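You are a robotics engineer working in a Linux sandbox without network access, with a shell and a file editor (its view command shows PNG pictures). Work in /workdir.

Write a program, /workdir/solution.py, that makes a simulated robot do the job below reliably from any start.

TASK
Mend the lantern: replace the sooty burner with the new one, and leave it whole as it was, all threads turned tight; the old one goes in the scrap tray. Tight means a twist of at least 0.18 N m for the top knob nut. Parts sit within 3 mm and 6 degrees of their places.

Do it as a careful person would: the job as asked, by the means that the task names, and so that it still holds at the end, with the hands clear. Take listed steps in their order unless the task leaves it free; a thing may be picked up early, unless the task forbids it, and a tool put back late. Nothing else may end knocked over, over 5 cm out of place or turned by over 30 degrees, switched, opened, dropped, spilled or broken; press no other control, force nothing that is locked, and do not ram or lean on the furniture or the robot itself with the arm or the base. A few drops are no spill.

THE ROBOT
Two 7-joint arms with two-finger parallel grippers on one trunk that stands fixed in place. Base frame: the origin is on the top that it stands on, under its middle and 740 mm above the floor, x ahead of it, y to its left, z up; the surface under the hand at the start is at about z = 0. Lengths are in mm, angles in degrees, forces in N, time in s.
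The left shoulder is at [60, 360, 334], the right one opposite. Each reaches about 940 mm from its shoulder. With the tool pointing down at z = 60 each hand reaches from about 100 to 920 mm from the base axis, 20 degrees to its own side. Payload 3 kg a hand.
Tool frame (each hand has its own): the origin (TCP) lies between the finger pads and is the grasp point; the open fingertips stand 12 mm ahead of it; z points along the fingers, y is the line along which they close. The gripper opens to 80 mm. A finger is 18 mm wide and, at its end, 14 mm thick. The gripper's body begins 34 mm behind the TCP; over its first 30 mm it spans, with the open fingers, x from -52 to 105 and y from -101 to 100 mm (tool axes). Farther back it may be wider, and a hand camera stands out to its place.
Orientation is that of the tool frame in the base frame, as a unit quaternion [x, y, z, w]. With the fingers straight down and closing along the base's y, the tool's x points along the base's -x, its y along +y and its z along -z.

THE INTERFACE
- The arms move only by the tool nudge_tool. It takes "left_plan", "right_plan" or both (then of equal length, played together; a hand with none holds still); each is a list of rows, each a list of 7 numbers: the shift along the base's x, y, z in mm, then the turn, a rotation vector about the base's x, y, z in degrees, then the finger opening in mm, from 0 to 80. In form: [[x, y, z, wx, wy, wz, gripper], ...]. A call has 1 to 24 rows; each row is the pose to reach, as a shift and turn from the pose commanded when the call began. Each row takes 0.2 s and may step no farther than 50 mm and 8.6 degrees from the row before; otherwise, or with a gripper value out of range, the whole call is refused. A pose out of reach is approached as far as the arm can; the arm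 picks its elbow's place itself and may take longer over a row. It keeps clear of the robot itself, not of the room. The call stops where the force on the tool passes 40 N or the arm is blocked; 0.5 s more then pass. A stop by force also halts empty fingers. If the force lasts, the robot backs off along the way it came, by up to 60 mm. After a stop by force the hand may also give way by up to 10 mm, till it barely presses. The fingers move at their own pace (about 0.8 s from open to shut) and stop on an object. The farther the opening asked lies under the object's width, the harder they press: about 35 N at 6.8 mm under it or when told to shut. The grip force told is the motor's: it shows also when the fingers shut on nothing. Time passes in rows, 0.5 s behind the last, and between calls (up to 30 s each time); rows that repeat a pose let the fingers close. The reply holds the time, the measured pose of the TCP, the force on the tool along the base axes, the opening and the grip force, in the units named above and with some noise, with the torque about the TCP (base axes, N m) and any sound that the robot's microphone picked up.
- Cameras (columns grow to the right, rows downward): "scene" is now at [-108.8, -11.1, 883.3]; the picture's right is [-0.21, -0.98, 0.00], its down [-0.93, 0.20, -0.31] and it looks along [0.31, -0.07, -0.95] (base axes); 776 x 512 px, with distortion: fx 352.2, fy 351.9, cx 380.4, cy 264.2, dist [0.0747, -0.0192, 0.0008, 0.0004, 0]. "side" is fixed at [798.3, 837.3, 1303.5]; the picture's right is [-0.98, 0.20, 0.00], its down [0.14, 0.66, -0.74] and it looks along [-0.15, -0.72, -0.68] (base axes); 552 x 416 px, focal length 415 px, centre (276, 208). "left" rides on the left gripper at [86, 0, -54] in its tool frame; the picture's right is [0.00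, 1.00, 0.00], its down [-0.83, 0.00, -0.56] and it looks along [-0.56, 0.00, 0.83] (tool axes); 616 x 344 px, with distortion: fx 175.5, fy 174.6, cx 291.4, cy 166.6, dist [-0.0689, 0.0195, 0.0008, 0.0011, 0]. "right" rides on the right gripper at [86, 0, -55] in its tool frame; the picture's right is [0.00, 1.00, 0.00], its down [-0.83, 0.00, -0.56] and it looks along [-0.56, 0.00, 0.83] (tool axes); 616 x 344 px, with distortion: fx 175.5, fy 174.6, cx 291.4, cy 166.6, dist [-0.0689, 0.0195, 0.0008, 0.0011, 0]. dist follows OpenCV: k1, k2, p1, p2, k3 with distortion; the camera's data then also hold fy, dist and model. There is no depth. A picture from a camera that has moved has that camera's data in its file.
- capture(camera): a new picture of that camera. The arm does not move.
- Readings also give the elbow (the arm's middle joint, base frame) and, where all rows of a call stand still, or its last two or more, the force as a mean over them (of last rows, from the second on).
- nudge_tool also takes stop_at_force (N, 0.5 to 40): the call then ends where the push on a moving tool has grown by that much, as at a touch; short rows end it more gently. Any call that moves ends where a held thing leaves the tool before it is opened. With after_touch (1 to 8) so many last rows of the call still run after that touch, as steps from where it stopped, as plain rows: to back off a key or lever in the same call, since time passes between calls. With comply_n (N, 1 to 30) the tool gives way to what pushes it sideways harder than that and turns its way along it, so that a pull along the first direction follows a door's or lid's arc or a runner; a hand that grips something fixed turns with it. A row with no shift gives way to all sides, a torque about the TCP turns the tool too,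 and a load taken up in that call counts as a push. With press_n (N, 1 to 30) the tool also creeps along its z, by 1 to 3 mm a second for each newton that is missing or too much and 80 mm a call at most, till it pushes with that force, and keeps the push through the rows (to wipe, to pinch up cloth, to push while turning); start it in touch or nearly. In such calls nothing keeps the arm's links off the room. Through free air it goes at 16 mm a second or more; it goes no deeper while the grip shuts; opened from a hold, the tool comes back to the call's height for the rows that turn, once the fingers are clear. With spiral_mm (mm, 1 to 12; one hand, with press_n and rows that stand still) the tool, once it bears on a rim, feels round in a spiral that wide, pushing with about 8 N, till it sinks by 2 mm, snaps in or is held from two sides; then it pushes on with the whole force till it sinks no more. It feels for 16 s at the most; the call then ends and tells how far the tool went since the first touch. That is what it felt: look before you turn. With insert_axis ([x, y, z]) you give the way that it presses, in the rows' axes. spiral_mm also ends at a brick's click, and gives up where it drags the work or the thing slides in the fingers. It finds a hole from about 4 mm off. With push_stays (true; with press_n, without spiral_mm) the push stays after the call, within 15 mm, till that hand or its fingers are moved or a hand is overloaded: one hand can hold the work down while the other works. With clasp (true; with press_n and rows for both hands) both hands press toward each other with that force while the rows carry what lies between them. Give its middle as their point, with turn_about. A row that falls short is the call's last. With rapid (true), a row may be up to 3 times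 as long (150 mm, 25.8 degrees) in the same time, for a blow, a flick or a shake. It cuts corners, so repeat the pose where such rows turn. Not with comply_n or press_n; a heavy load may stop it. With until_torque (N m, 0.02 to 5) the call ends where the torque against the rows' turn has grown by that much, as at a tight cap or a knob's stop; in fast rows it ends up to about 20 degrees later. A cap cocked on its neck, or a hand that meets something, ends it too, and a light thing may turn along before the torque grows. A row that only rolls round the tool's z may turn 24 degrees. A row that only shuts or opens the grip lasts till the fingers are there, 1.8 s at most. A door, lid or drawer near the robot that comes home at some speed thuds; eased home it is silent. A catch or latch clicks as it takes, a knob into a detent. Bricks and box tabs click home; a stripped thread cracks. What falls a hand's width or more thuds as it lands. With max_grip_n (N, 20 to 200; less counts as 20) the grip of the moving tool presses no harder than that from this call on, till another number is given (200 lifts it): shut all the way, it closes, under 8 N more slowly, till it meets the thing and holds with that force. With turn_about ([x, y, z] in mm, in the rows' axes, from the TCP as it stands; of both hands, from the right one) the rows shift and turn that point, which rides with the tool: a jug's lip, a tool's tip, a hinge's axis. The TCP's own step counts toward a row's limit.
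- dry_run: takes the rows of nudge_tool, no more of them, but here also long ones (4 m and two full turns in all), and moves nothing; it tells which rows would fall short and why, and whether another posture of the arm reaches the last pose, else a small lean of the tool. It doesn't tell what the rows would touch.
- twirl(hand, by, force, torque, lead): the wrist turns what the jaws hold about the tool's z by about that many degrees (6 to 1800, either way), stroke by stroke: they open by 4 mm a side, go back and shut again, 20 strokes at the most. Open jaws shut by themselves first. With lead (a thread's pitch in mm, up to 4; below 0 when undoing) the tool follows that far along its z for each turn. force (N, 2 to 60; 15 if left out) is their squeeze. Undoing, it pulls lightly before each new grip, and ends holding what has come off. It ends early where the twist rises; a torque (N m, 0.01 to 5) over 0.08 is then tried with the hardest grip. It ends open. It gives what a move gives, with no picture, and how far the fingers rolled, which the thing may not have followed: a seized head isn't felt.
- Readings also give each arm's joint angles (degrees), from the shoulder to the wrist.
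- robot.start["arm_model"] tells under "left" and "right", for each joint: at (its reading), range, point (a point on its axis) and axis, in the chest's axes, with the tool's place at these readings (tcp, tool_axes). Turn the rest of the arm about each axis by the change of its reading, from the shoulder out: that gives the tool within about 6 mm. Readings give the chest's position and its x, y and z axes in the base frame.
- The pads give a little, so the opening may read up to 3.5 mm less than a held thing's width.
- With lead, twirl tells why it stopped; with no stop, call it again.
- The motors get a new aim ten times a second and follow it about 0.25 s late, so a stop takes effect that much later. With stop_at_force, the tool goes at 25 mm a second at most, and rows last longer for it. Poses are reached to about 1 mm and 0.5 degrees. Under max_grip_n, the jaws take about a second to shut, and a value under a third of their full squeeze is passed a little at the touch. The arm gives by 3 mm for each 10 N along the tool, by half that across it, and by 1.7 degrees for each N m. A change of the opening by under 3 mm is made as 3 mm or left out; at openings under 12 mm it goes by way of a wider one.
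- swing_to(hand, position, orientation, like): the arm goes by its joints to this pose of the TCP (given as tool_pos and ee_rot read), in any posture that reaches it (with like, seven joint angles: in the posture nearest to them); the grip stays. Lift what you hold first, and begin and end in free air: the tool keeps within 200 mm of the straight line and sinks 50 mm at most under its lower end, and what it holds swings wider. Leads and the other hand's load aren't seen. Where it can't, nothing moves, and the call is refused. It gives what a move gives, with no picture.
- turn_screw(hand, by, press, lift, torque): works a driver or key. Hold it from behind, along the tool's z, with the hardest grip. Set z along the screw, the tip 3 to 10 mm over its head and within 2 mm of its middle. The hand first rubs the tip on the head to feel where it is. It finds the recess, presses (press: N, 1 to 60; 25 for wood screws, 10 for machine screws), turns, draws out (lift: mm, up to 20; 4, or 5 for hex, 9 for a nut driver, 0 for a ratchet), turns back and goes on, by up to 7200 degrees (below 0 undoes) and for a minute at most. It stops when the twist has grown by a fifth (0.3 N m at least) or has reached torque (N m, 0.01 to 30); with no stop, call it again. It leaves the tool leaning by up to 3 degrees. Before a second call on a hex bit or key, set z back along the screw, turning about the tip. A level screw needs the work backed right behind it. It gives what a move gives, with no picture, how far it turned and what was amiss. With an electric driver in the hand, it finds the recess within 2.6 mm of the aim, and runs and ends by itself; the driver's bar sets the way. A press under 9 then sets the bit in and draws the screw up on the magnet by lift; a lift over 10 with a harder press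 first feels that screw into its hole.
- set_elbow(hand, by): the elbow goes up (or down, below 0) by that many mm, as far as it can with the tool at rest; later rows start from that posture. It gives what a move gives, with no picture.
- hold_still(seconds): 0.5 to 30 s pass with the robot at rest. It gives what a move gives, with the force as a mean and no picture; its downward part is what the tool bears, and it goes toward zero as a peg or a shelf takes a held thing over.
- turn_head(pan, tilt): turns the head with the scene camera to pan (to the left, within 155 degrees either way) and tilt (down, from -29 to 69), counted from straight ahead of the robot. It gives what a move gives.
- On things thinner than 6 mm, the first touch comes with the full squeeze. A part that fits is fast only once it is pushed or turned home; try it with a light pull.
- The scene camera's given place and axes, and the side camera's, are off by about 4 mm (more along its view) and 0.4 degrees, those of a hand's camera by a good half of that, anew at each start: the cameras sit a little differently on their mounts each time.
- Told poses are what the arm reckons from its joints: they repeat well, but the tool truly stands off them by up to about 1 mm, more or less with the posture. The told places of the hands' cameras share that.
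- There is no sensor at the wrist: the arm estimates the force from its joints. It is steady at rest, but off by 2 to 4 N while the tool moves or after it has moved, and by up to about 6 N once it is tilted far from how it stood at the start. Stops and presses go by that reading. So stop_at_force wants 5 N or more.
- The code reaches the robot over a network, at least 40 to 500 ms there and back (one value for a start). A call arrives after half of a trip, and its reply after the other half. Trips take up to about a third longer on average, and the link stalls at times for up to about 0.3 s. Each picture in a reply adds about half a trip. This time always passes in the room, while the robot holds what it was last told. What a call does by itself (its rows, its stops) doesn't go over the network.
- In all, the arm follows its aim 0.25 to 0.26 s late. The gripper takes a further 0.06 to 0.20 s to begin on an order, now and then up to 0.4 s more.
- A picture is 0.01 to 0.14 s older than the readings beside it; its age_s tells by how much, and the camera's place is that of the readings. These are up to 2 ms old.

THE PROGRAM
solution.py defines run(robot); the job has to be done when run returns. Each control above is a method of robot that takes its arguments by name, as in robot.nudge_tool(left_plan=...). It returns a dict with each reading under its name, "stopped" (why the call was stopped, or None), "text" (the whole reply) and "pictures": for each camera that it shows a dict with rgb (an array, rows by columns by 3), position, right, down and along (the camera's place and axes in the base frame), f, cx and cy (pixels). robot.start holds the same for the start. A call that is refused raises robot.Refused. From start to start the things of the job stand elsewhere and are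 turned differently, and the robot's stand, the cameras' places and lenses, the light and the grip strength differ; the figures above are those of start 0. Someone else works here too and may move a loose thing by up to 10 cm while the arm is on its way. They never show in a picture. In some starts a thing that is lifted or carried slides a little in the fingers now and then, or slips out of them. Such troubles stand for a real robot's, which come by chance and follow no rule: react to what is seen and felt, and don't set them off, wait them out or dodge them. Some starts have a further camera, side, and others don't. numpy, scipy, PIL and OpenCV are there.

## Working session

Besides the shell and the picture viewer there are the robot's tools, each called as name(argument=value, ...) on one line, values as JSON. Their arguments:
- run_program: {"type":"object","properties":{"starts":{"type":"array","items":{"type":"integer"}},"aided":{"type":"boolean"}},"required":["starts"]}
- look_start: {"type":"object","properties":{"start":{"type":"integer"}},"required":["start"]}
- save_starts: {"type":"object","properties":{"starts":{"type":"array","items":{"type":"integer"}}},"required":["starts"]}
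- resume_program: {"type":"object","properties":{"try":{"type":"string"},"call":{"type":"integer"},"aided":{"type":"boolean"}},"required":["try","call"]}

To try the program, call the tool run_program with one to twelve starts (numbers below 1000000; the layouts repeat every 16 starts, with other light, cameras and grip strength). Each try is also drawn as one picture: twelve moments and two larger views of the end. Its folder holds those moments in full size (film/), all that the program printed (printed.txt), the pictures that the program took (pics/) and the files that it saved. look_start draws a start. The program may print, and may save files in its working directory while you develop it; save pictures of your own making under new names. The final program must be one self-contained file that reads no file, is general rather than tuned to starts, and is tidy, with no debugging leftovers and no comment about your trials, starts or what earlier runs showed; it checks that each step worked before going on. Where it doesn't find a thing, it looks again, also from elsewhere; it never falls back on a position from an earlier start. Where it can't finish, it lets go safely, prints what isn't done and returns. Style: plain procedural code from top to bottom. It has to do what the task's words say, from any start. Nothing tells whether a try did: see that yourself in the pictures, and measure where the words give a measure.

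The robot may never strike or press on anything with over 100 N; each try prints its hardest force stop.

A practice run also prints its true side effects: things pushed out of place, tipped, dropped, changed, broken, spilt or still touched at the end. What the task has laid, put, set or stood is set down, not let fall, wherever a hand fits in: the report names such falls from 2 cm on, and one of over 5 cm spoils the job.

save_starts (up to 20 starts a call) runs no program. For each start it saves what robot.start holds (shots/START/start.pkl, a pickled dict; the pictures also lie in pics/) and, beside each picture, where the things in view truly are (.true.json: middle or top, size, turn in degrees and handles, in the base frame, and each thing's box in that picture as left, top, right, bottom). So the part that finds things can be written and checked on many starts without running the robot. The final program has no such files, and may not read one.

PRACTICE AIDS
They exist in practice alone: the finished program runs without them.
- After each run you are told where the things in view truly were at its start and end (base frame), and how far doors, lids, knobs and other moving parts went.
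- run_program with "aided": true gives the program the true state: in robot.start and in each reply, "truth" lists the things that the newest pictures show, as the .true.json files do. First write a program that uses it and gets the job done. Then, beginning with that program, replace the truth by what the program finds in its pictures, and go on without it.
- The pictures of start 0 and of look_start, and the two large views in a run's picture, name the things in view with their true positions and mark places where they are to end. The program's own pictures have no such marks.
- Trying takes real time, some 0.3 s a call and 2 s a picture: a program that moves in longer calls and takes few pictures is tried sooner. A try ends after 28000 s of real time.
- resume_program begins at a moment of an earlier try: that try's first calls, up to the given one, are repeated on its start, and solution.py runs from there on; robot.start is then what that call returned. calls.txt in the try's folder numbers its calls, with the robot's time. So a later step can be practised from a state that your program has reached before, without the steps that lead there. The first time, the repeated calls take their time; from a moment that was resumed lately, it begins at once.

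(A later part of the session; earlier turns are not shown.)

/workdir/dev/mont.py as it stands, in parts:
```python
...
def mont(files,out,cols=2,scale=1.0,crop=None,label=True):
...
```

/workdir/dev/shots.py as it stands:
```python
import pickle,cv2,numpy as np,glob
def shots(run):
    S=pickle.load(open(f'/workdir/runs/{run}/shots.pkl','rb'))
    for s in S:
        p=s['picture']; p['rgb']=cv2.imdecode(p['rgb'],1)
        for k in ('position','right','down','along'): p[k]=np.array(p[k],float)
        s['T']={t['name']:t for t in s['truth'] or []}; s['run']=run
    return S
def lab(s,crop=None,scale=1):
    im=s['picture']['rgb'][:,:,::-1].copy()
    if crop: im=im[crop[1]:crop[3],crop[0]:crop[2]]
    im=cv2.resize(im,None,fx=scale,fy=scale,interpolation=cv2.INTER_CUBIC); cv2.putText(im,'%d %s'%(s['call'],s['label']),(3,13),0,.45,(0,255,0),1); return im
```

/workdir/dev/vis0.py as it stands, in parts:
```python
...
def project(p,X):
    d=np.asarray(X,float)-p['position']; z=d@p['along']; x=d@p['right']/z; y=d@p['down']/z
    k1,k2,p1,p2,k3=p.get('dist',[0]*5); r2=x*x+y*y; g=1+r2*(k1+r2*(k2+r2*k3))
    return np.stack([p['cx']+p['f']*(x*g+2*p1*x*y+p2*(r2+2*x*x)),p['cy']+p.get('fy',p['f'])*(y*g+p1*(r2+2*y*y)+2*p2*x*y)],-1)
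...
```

View /workdir/pics/a.png

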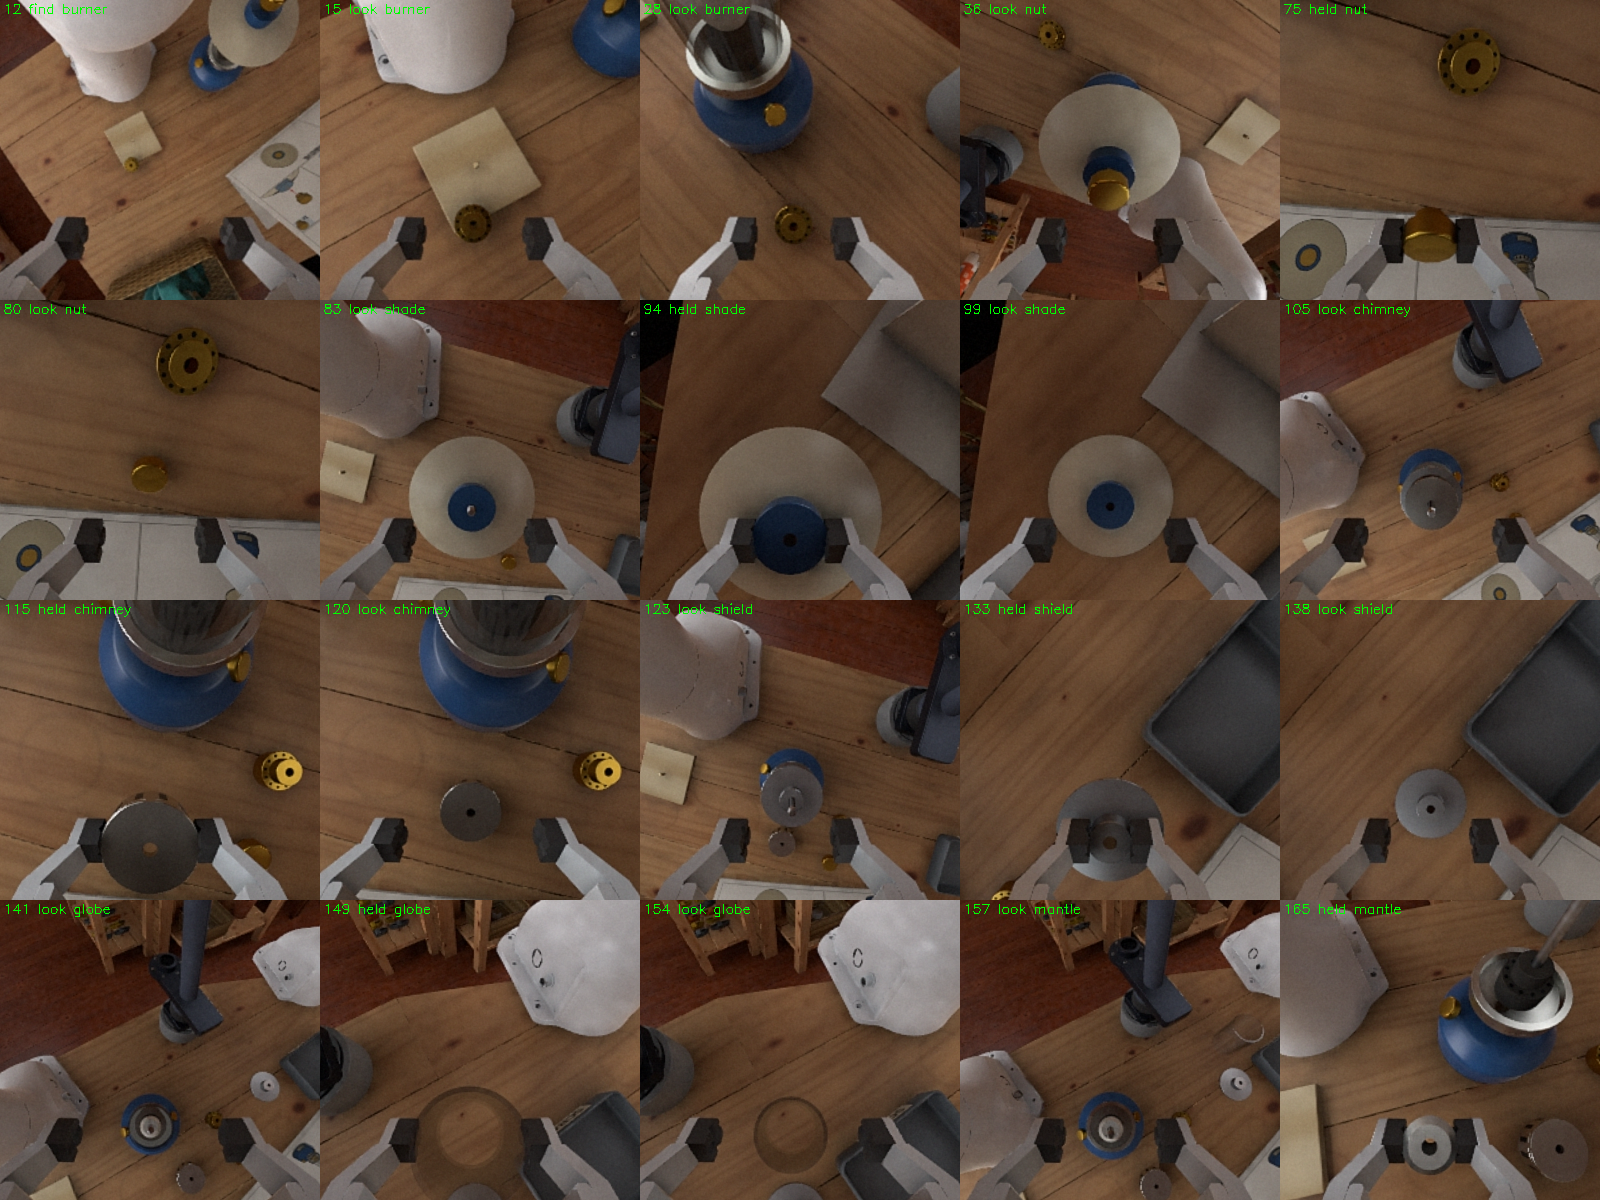

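View /workdir/pics/b.png

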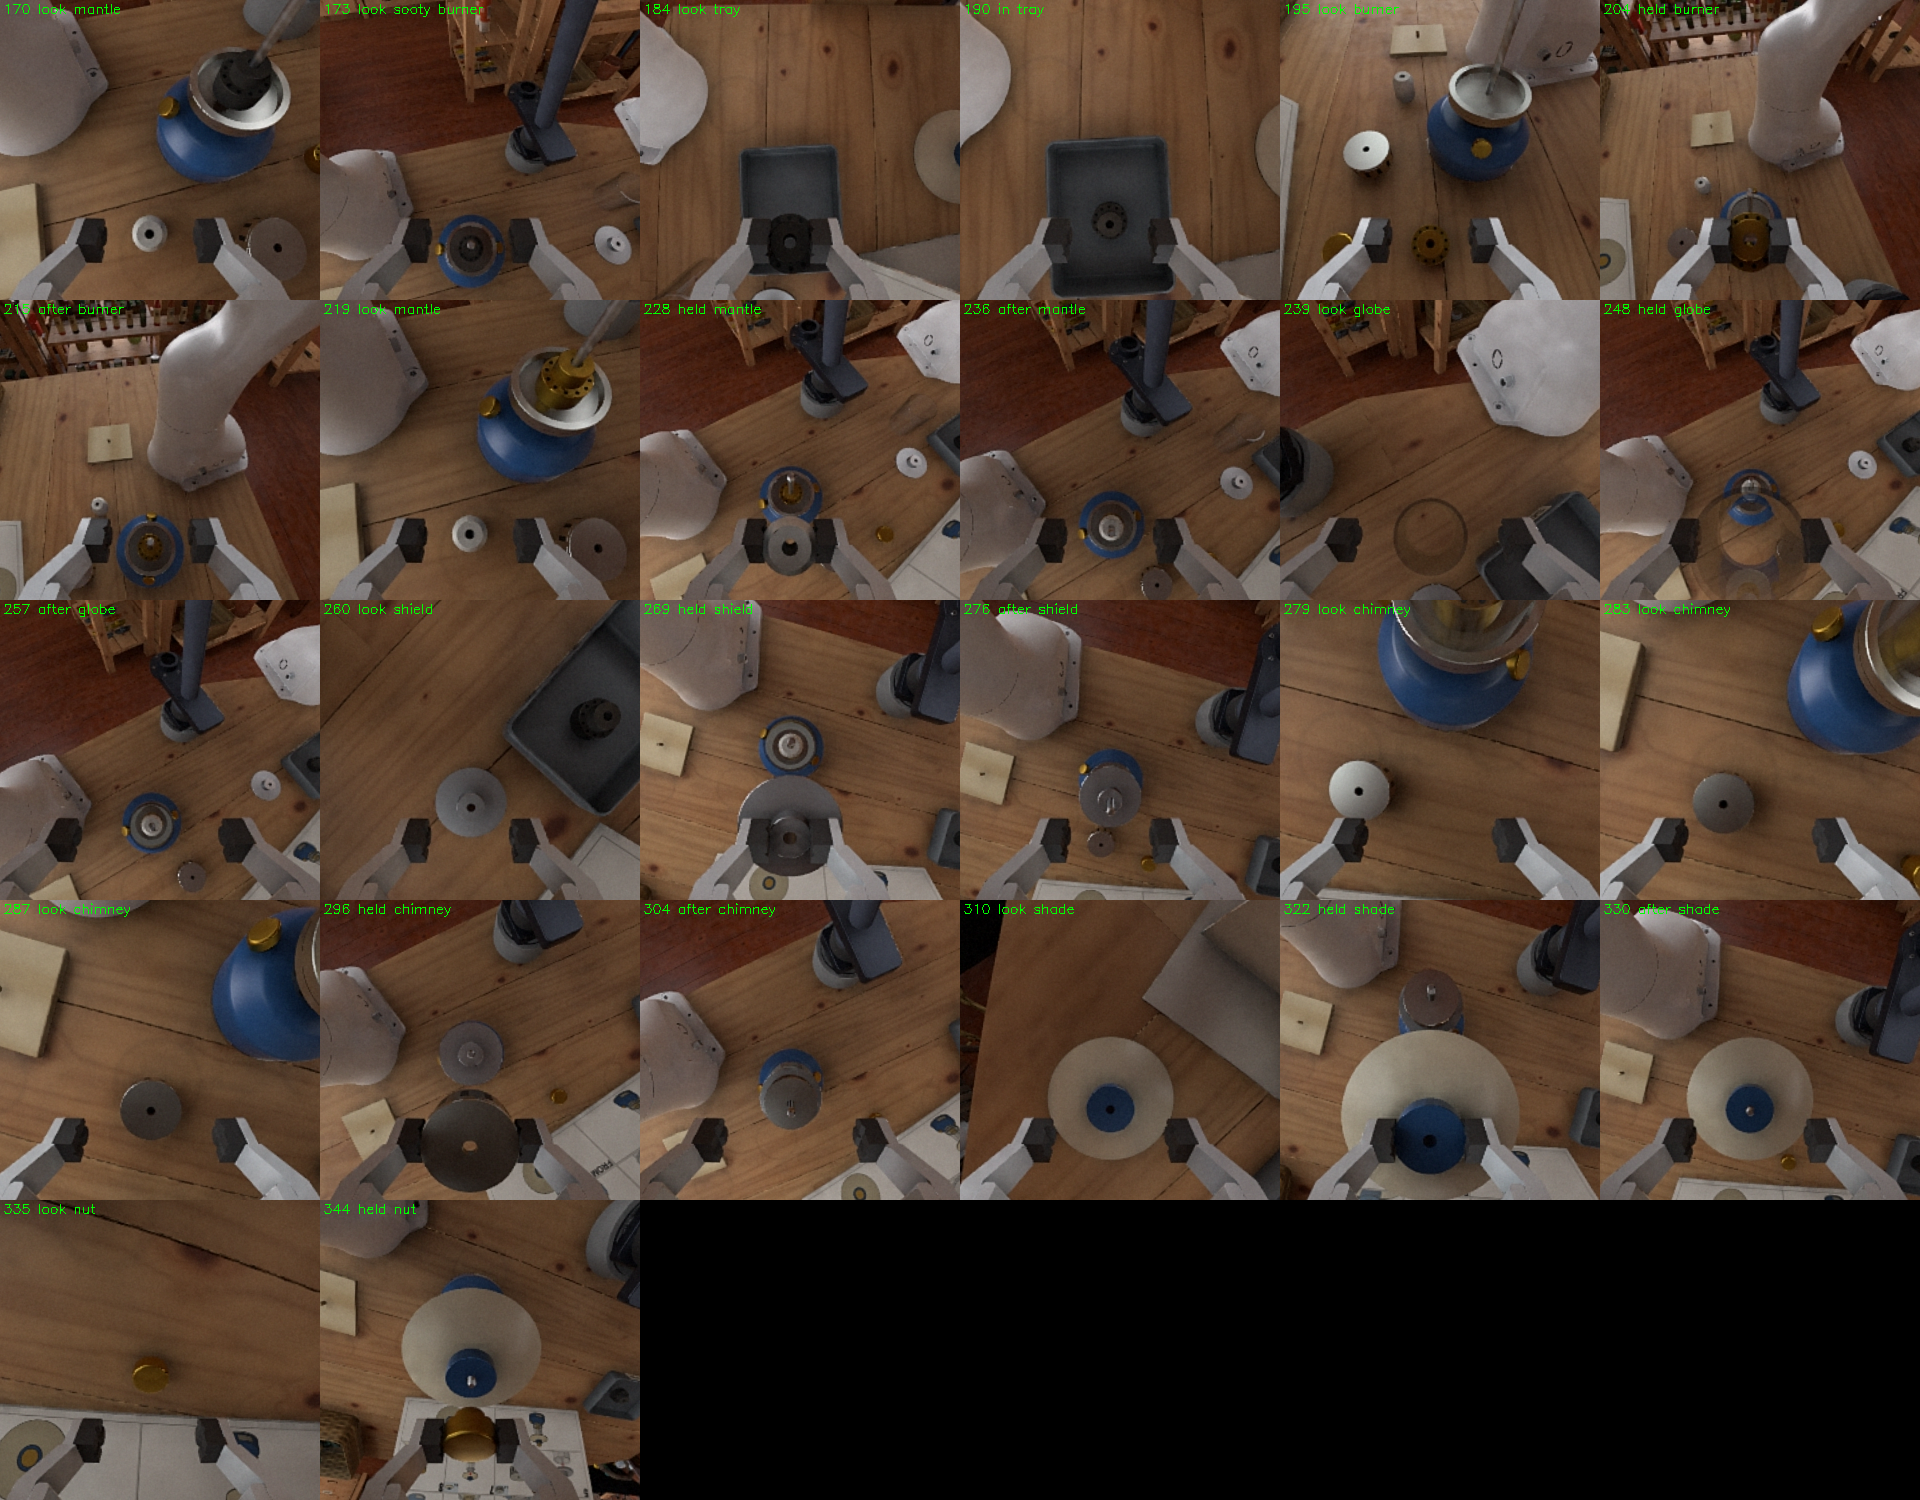

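```bash
cd /workdir; cat > dev/data.py <<'E'
import sys,glob,os; sys.path.insert(0,'/workdir/dev')
from shots import *; from mont import mont
from scipy.spatial.transform import Rotation
np.set_printoptions(precision=2,suppress=True,linewidth=200)
RUNS=sorted(os.path.basename(os.path.dirname(f)) for f in glob.glob('/workdir/runs/0*/shots.pkl') if not os.path.basename(os.path.dirname(f)).startswith(('023','025','020','021')))
def load(runs=None): return [s for r in (runs or RUNS) for s in shots(r)]
TRUE = {'nut': 'top knob nut', 'shade': 'lantern shade', 'chimney': 'slotted chimney', 'shield': 'heat shield', 'globe': 'lantern globe',
        'mantle': 'gauze mantle', 'sooty burner': 'sooty burner', 'burner': 'burner', 'lantern': 'hire lantern tank', 'tray': 'scrap tray',
        'leaflet': 'lantern leaflet', 'stand': 'spare part stand'}
def tool_of(s):
    r=s['reply']; h=s['camera']; return np.array(r[h+'_tool_pos'],float),Rotation.from_quat(r[h+'_ee_rot']).as_matrix(),r[h+'_finger_gap']
E
python3 - <<'P'
import sys; sys.path.insert(0,'/workdir/dev')
from data import *; from vis0 import project
S=[s for s in load() if s['camera']!='scene' and not s['held']]
print(RUNS,len(S))
# rectified views on plane tool x=9 and means, per gap
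ims=[]
for run in ('024_start9','024_start3'):
  for lo,hi in ((79,81),(43,47)):
    G=[s for s in S if s['run']==run and lo<tool_of(s)[2]<hi and s['camera']=='left'] or [s for s in S if s['run']==run and lo<tool_of(s)[2]<hi]
    s=G[0]; p,A,g=tool_of(s); print(run,s['camera'],g,(s['picture']['position']-p)@A, s['picture']['f'],s['picture']['cx'],s['picture']['cy'])
    Y,Z=np.meshgrid(np.arange(-8,45,1/8),np.arange(18,-42,-1/8))
    m=project(s['picture'],p+np.stack([9+0*Y,Y+g/2,Z],-1)@A.T).astype(np.float32)
    im=cv2.remap(s['picture']['rgb'][:,:,::-1].copy(),m[...,0],m[...,1],cv2.INTER_CUBIC); im=(255*(im/255)**.7).astype(np.uint8)
    for y in range(0,45,10):
        for z in range(-40,18,10): cv2.circle(im,(int((y+8)*8),int((18-z)*8)),2,(0,255,0) if y or z else (0,0,255),-1)
    ims.append(im)
mont(ims,'pics/a.png',4)
P
```

```text
['022_start1', '022_start2', '022_start7', '024_start0', '024_start10', '024_start12', '024_start14', '024_start3', '024_start4', '024_start5', '024_start6', '024_start8', '024_start9'] 308
024_start9 left 79.7 [ 84.94   1.02 -55.39] 175.5 291.4 166.6
024_start9 left 46.2 [ 85.49   0.47 -54.76] 175.5 291.4 166.6
024_start3 left 79.7 [ 85.06   0.41 -54.84] 175.5 291.4 166.6
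024_start3 left 46.3 [ 85.32   1.16 -54.58] 175.5 291.4 166.6
```

View /workdir/pics/a.png

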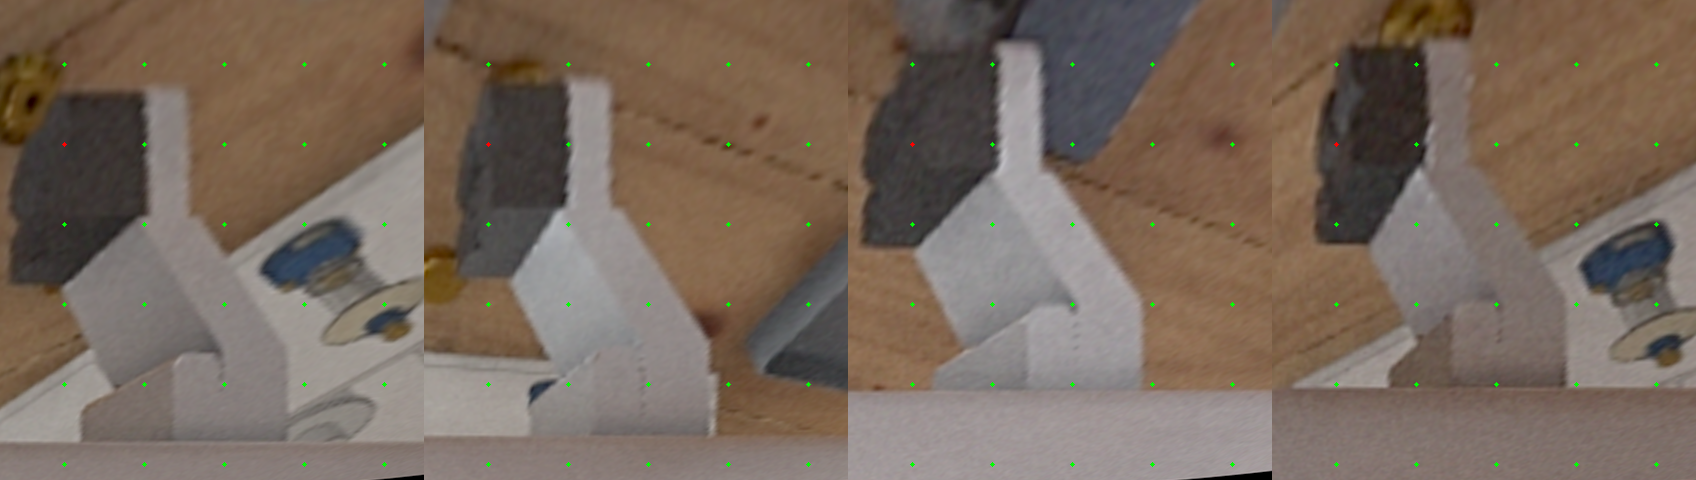

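```bash
cd /workdir; cat > src/p6_see.py <<'E'
# ---------------------------------------------------------------- pictures

# Where a finger's dark pad meets its white body, counted from the pad's face: pairs of ends.
PAD_EDGES = np.array([[[9, 9, 8], [9, 9, -4.5]], [[8, 9, -6], [-8, 9, -6.]]])
# The corners of a finger's tip and of its slanting shank.
FINGER_CORNERS = [[[x, y, z] for x in (-10, 10) for y in (-0.5, 15) for z in (-7, 12)],
                  [[x, y, z] for x in (-10, 10) for y, z in ((8, -6), (16, -5), (29, -23), (29, -40), (7, -40))]]


def project(view, points):
    """The pixels (..., 2) at which points of the base frame appear; far outside for those behind the camera."""
    local = (np.asarray(points, np.float32) - view['place'].astype(np.float32)) @ view['axes'].astype(np.float32)
    depth = np.maximum(local[..., 2], 1e-3)
    x, y = np.clip(local[..., 0] / depth, -2.6, 2.6), np.clip(local[..., 1] / depth, -2.6, 2.6)
    k1, k2, p1, p2, k3 = view.get('dist', [0] * 5)
    square = x * x + y * y
    near = np.minimum(square, 5)
    scale = 1 + near * (k1 + near * (k2 + near * k3))
    return np.stack([view['cx'] + view['f'] * (x * scale + 2 * p1 * x * y + p2 * (square + 2 * x * x)),
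                     view['cy'] + view.get('fy', view['f']) * (y * scale + 2 * p2 * x * y + p1 * (square + 2 * y * y))], -1)


def sample(image, pixels):
    """The image's values at the pixels; zero outside."""
    rows = pixels.reshape(-1, pixels.shape[-2], 2).astype(np.float32)
    values = [cv2.remap(image, rows[i:i + 30000], None, cv2.INTER_LINEAR) for i in range(0, len(rows), 30000)]
    return np.concatenate(values).reshape(pixels.shape[:-1] + image.shape[2:])


def grid(*axes):
    return np.stack(np.meshgrid(*axes, indexing='ij'), -1).reshape(-1, len(axes))


def climb(score, start, steps, rounds=7):
    """Raise the score from the start by trying ever finer steps in all its numbers; score takes a stack."""
    best = np.array(start, float)
    moves = grid(*[[-step, 0, step] if step else [0] for step in steps])
    for k in range(rounds):
        for _ in range(4):
            move = moves[np.argmax(score(best + moves * 0.6 ** k) - 1e-9 * np.abs(moves).sum(1))]
            best += move * 0.6 ** k
            if not move.any():
                break
    return best


def mount_error(view, gap):
    """How far a hand camera sits from its told place, in the tool's axes, and how clearly the fingers show that."""
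    grey = cv2.GaussianBlur(view['colour'].mean(2), (0, 0), 0.6)
    edges = np.linspace(PAD_EDGES[:, 0], PAD_EDGES[:, 1], 10).reshape(-1, 3) + [0, gap / 2, 0]
    outward = np.tile([[0, 0.8, 0], [0, 0.8, -0.4]], (10, 1))
    points = np.vstack([edges + outward, edges - outward])
    points = np.vstack([points, points * [1, -1, 1]])

    def contrast(errors):
        values = sample(grey, project(view, view['tcp'] + (points - errors[:, None]) @ view['tool'].T))
        light, dark = values.reshape(len(errors), 2, 2, -1).transpose(2, 0, 1, 3)
        return ((light - dark) / (light + dark).mean(2, keepdims=True).clip(0.05)).mean((1, 2))

    errors = grid(*[np.arange(-9, 9.1, 1)] * 3)
    error = climb(contrast, errors[contrast(errors).argmax()], [0.8] * 3)
    return error, contrast(error[None])[0]
E
cat > dev/v1.py <<'E'
from data import *
exec(open('/workdir/src/p0_head.py').read()); exec(open('/workdir/src/p6_see.py').read())
import time
def mounts(S):
    M={}
    for s in S:
        if s['camera']!='scene':
            p,A,g=tool_of(s); P=s['picture']; C=np.column_stack([P['right'],P['down'],P['along']]); M.setdefault((s['run'],s['camera']),[]).append(np.r_[(P['position']-p)@A,Rotation.from_matrix(A.T@C).as_rotvec()])
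    return {k:np.median(v,0) for k,v in M.items()}
def raw_view(s,M):
    P=s['picture']; v=dict(P,place=P['position'],axes=np.column_stack([P['right'],P['down'],P['along']])); v['colour']=P['rgb'].astype(np.float32)/P['rgb'].mean()
    if s['camera']!='scene':
        m=M[s['run'],s['camera']]; v['tool']=v['axes']@Rotation.from_rotvec(m[3:]).as_matrix().T; v['tcp']=v['place']-v['tool']@m[:3]
    return v
if __name__=='__main__':
    S=load(); M=mounts(S); E={}; t=time.time()
    for s in S:
        if s['camera']!='scene':
            e,q=mount_error(raw_view(s,M),tool_of(s)[2]); E.setdefault((s['run'],s['camera']),[]).append([*e,q,tool_of(s)[2],s['held'] is not None])
    print((time.time()-t)/len(S))
    for k,v in E.items():
        v=np.array(v); f=v[v[:,5]==0]; print(k,len(f),M[k][:3],'err',np.median(f[:,:3],0),'sd',f[:,:3].std(0),'q',f[:,3].min().round(2),np.median(f[:,3]).round(2))
    pickle.dump(E,open('/tmp/E.pkl','wb'))
    D=np.vstack([np.c_[np.array(v)[:,:3]-np.median(np.array(v)[:,:3],0),np.array(v)[:,4:]] for v in E.values() if len(v)>10])
    for lo in range(40,81,8):
        m=(D[:,3]>=lo)&(D[:,3]<lo+8)&(D[:,4]==0); print(lo,m.sum(),np.median(D[m,:3],0),D[m,:3].std(0))
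    print(np.mean([np.median(np.array(v)[:,:3],0) for v in E.values()],0))
E
cd dev; python3 v1.py
```

```text
0.03833295661451179
('022_start1', 'right') 5 [ 85.65  -1.05 -55.28] err [-1.61  2.45  1.24] sd [0.16 0.05 0.1 ] q 0.5 0.54
('022_start1', 'left') 3 [ 85.39   0.91 -54.71] err [0.5  2.39 1.51] sd [0.26 0.08 0.26] q 0.5 0.52
('022_start2', 'right') 3 [ 85.39  -1.29 -55.19] err [ 3.94  1.93 -4.71] sd [0.12 0.07 0.34] q 0.48 0.49
('022_start2', 'left') 19 [ 85.35   0.52 -54.58] err [-0.36 -0.58 -0.26] sd [0.22 0.07 0.2 ] q 0.44 0.55
('022_start7', 'right') 13 [ 85.56  -1.19 -55.28] err [-2.7   0.46 -1.59] sd [0.12 0.05 0.16] q 0.48 0.55
('022_start7', 'left') 8 [ 85.21   0.66 -54.37] err [-1.89  1.19 -2.16] sd [0.1  0.07 0.14] q 0.47 0.52
('024_start0', 'right') 12 [ 85.48  -1.01 -55.32] err [-0.94  1.58  0.71] sd [0.23 0.05 0.25] q 0.38 0.46
('024_start0', 'left') 19 [ 85.24   0.58 -54.75] err [ 2.68  1.38 -5.14] sd [0.14 0.08 0.22] q 0.38 0.45
('024_start10', 'right') 2 [ 85.58  -1.51 -55.23] err [-0.11 -0.12 -0.86] sd [0.09 0.04 0.15] q 0.52 0.53
('024_start12', 'right') 27 [ 85.46  -1.13 -55.32] err [-0.37  1.23 -3.08] sd [0.15 0.04 0.18] q 0.44 0.49
('024_start12', 'left') 3 [ 85.31   0.42 -54.61] err [ 2.56 -0.34 -5.07] sd [0.3  0.12 0.19] q 0.45 0.57
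('024_start14', 'right') 28 [ 85.5   -1.14 -55.35] err [-1.11  0.75  0.21] sd [1.77 0.89 1.2 ] q 0.33 0.5
('024_start14', 'left') 5 [ 85.2    0.5  -54.65] err [ 2.04  1.61 -2.59] sd [0.16 0.06 0.05] q 0.5 0.53
('024_start3', 'right') 3 [ 85.42  -1.15 -55.06] err [ 1.46  2.81 -4.  ] sd [0.15 0.03 0.24] q 0.44 0.48
('024_start3', 'left') 27 [ 85.2    0.49 -54.66] err [-1.52 -0.87 -3.03] sd [2.05 1.25 1.38] q 0.43 0.54
('024_start4', 'right') 3 [ 85.81  -1.05 -55.44] err [ 1.77  2.5  -0.1 ] sd [0.17 0.02 0.13] q 0.51 0.52
('024_start4', 'left') 5 [ 85.16   0.31 -54.7 ] err [ 1.65  0.39 -3.83] sd [0.27 0.05 0.16] q 0.51 0.55
('024_start5', 'right') 13 [ 85.67  -1.07 -55.12] err [-2.44  1.81 -2.43] sd [0.12 0.05 0.2 ] q 0.47 0.51
('024_start5', 'left') 17 [ 85.24   0.53 -54.65] err [-0.62  1.18 -3.81] sd [0.16 0.06 0.22] q 0.44 0.5
('024_start6', 'right') 3 [ 85.63  -1.01 -55.11] err [-1.    0.61  1.69] sd [0.21 0.03 0.06] q 0.53 0.55
('024_start6', 'left') 28 [ 85.15   0.6  -54.63] err [ 2.82  1.   -1.95] sd [0.14 0.04 0.23] q 0.42 0.47
('024_start8', 'right') 1 [ 85.33  -1.45 -55.36] err [1.83 0.34 0.14] sd [0. 0. 0.] q 0.52 0.52
('024_start8', 'left') 29 [ 85.26   0.56 -54.64] err [ 2.23 -0.41 -3.26] sd [0.15 0.08 0.2 ] q 0.4 0.52
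('024_start9', 'right') 3 [ 85.48  -1.16 -55.21] err [ 0.19 -0.37 -0.07] sd [0.06 0.02 0.17] q 0.52 0.53
('024_start9', 'left') 29 [ 85.17   0.52 -54.65] err [-2.36  0.48  2.52] sd [0.17 0.05 0.19] q 0.44 0.57
40 82 [-0.01  0.   -0.09] [0.19 0.05 0.12]
48 60 [-0.03  0.    0.04] [0.15 0.07 0.12]
56 45 [-0.01  0.    0.21] [1.42 0.71 0.96]
64 0 [nan nan nan] [nan nan nan]
72 65 [0.02 0.03 0.33] [1.35 0.83 0.94]
80 17 [ 0.18 -0.02  0.33] [0.14 0.05 0.08]
[ 0.27  0.94 -1.67]
numpy/_core/fromnumeric.py:3860: RuntimeWarning: Mean of empty slice.
  return _methods._mean(a, axis=axis, dtype=dtype,
numpy/_core/_methods.py:136: RuntimeWarning: invalid value encountered in divide
  ret = um.true_divide(
numpy/_core/_methods.py:222: RuntimeWarning: Degrees of freedom <= 0 for slice
  ret = _var(a, axis=axis, dtype=dtype, out=out, ddof=ddof,
numpy/_core/_methods.py:180: RuntimeWarning: invalid value encountered in divide
  arrmean = um.true_divide(arrmean, div, out=arrmean,
numpy/_core/_methods.py:211: RuntimeWarning: invalid value encountered in divide
  ret = um.true_divide(
```

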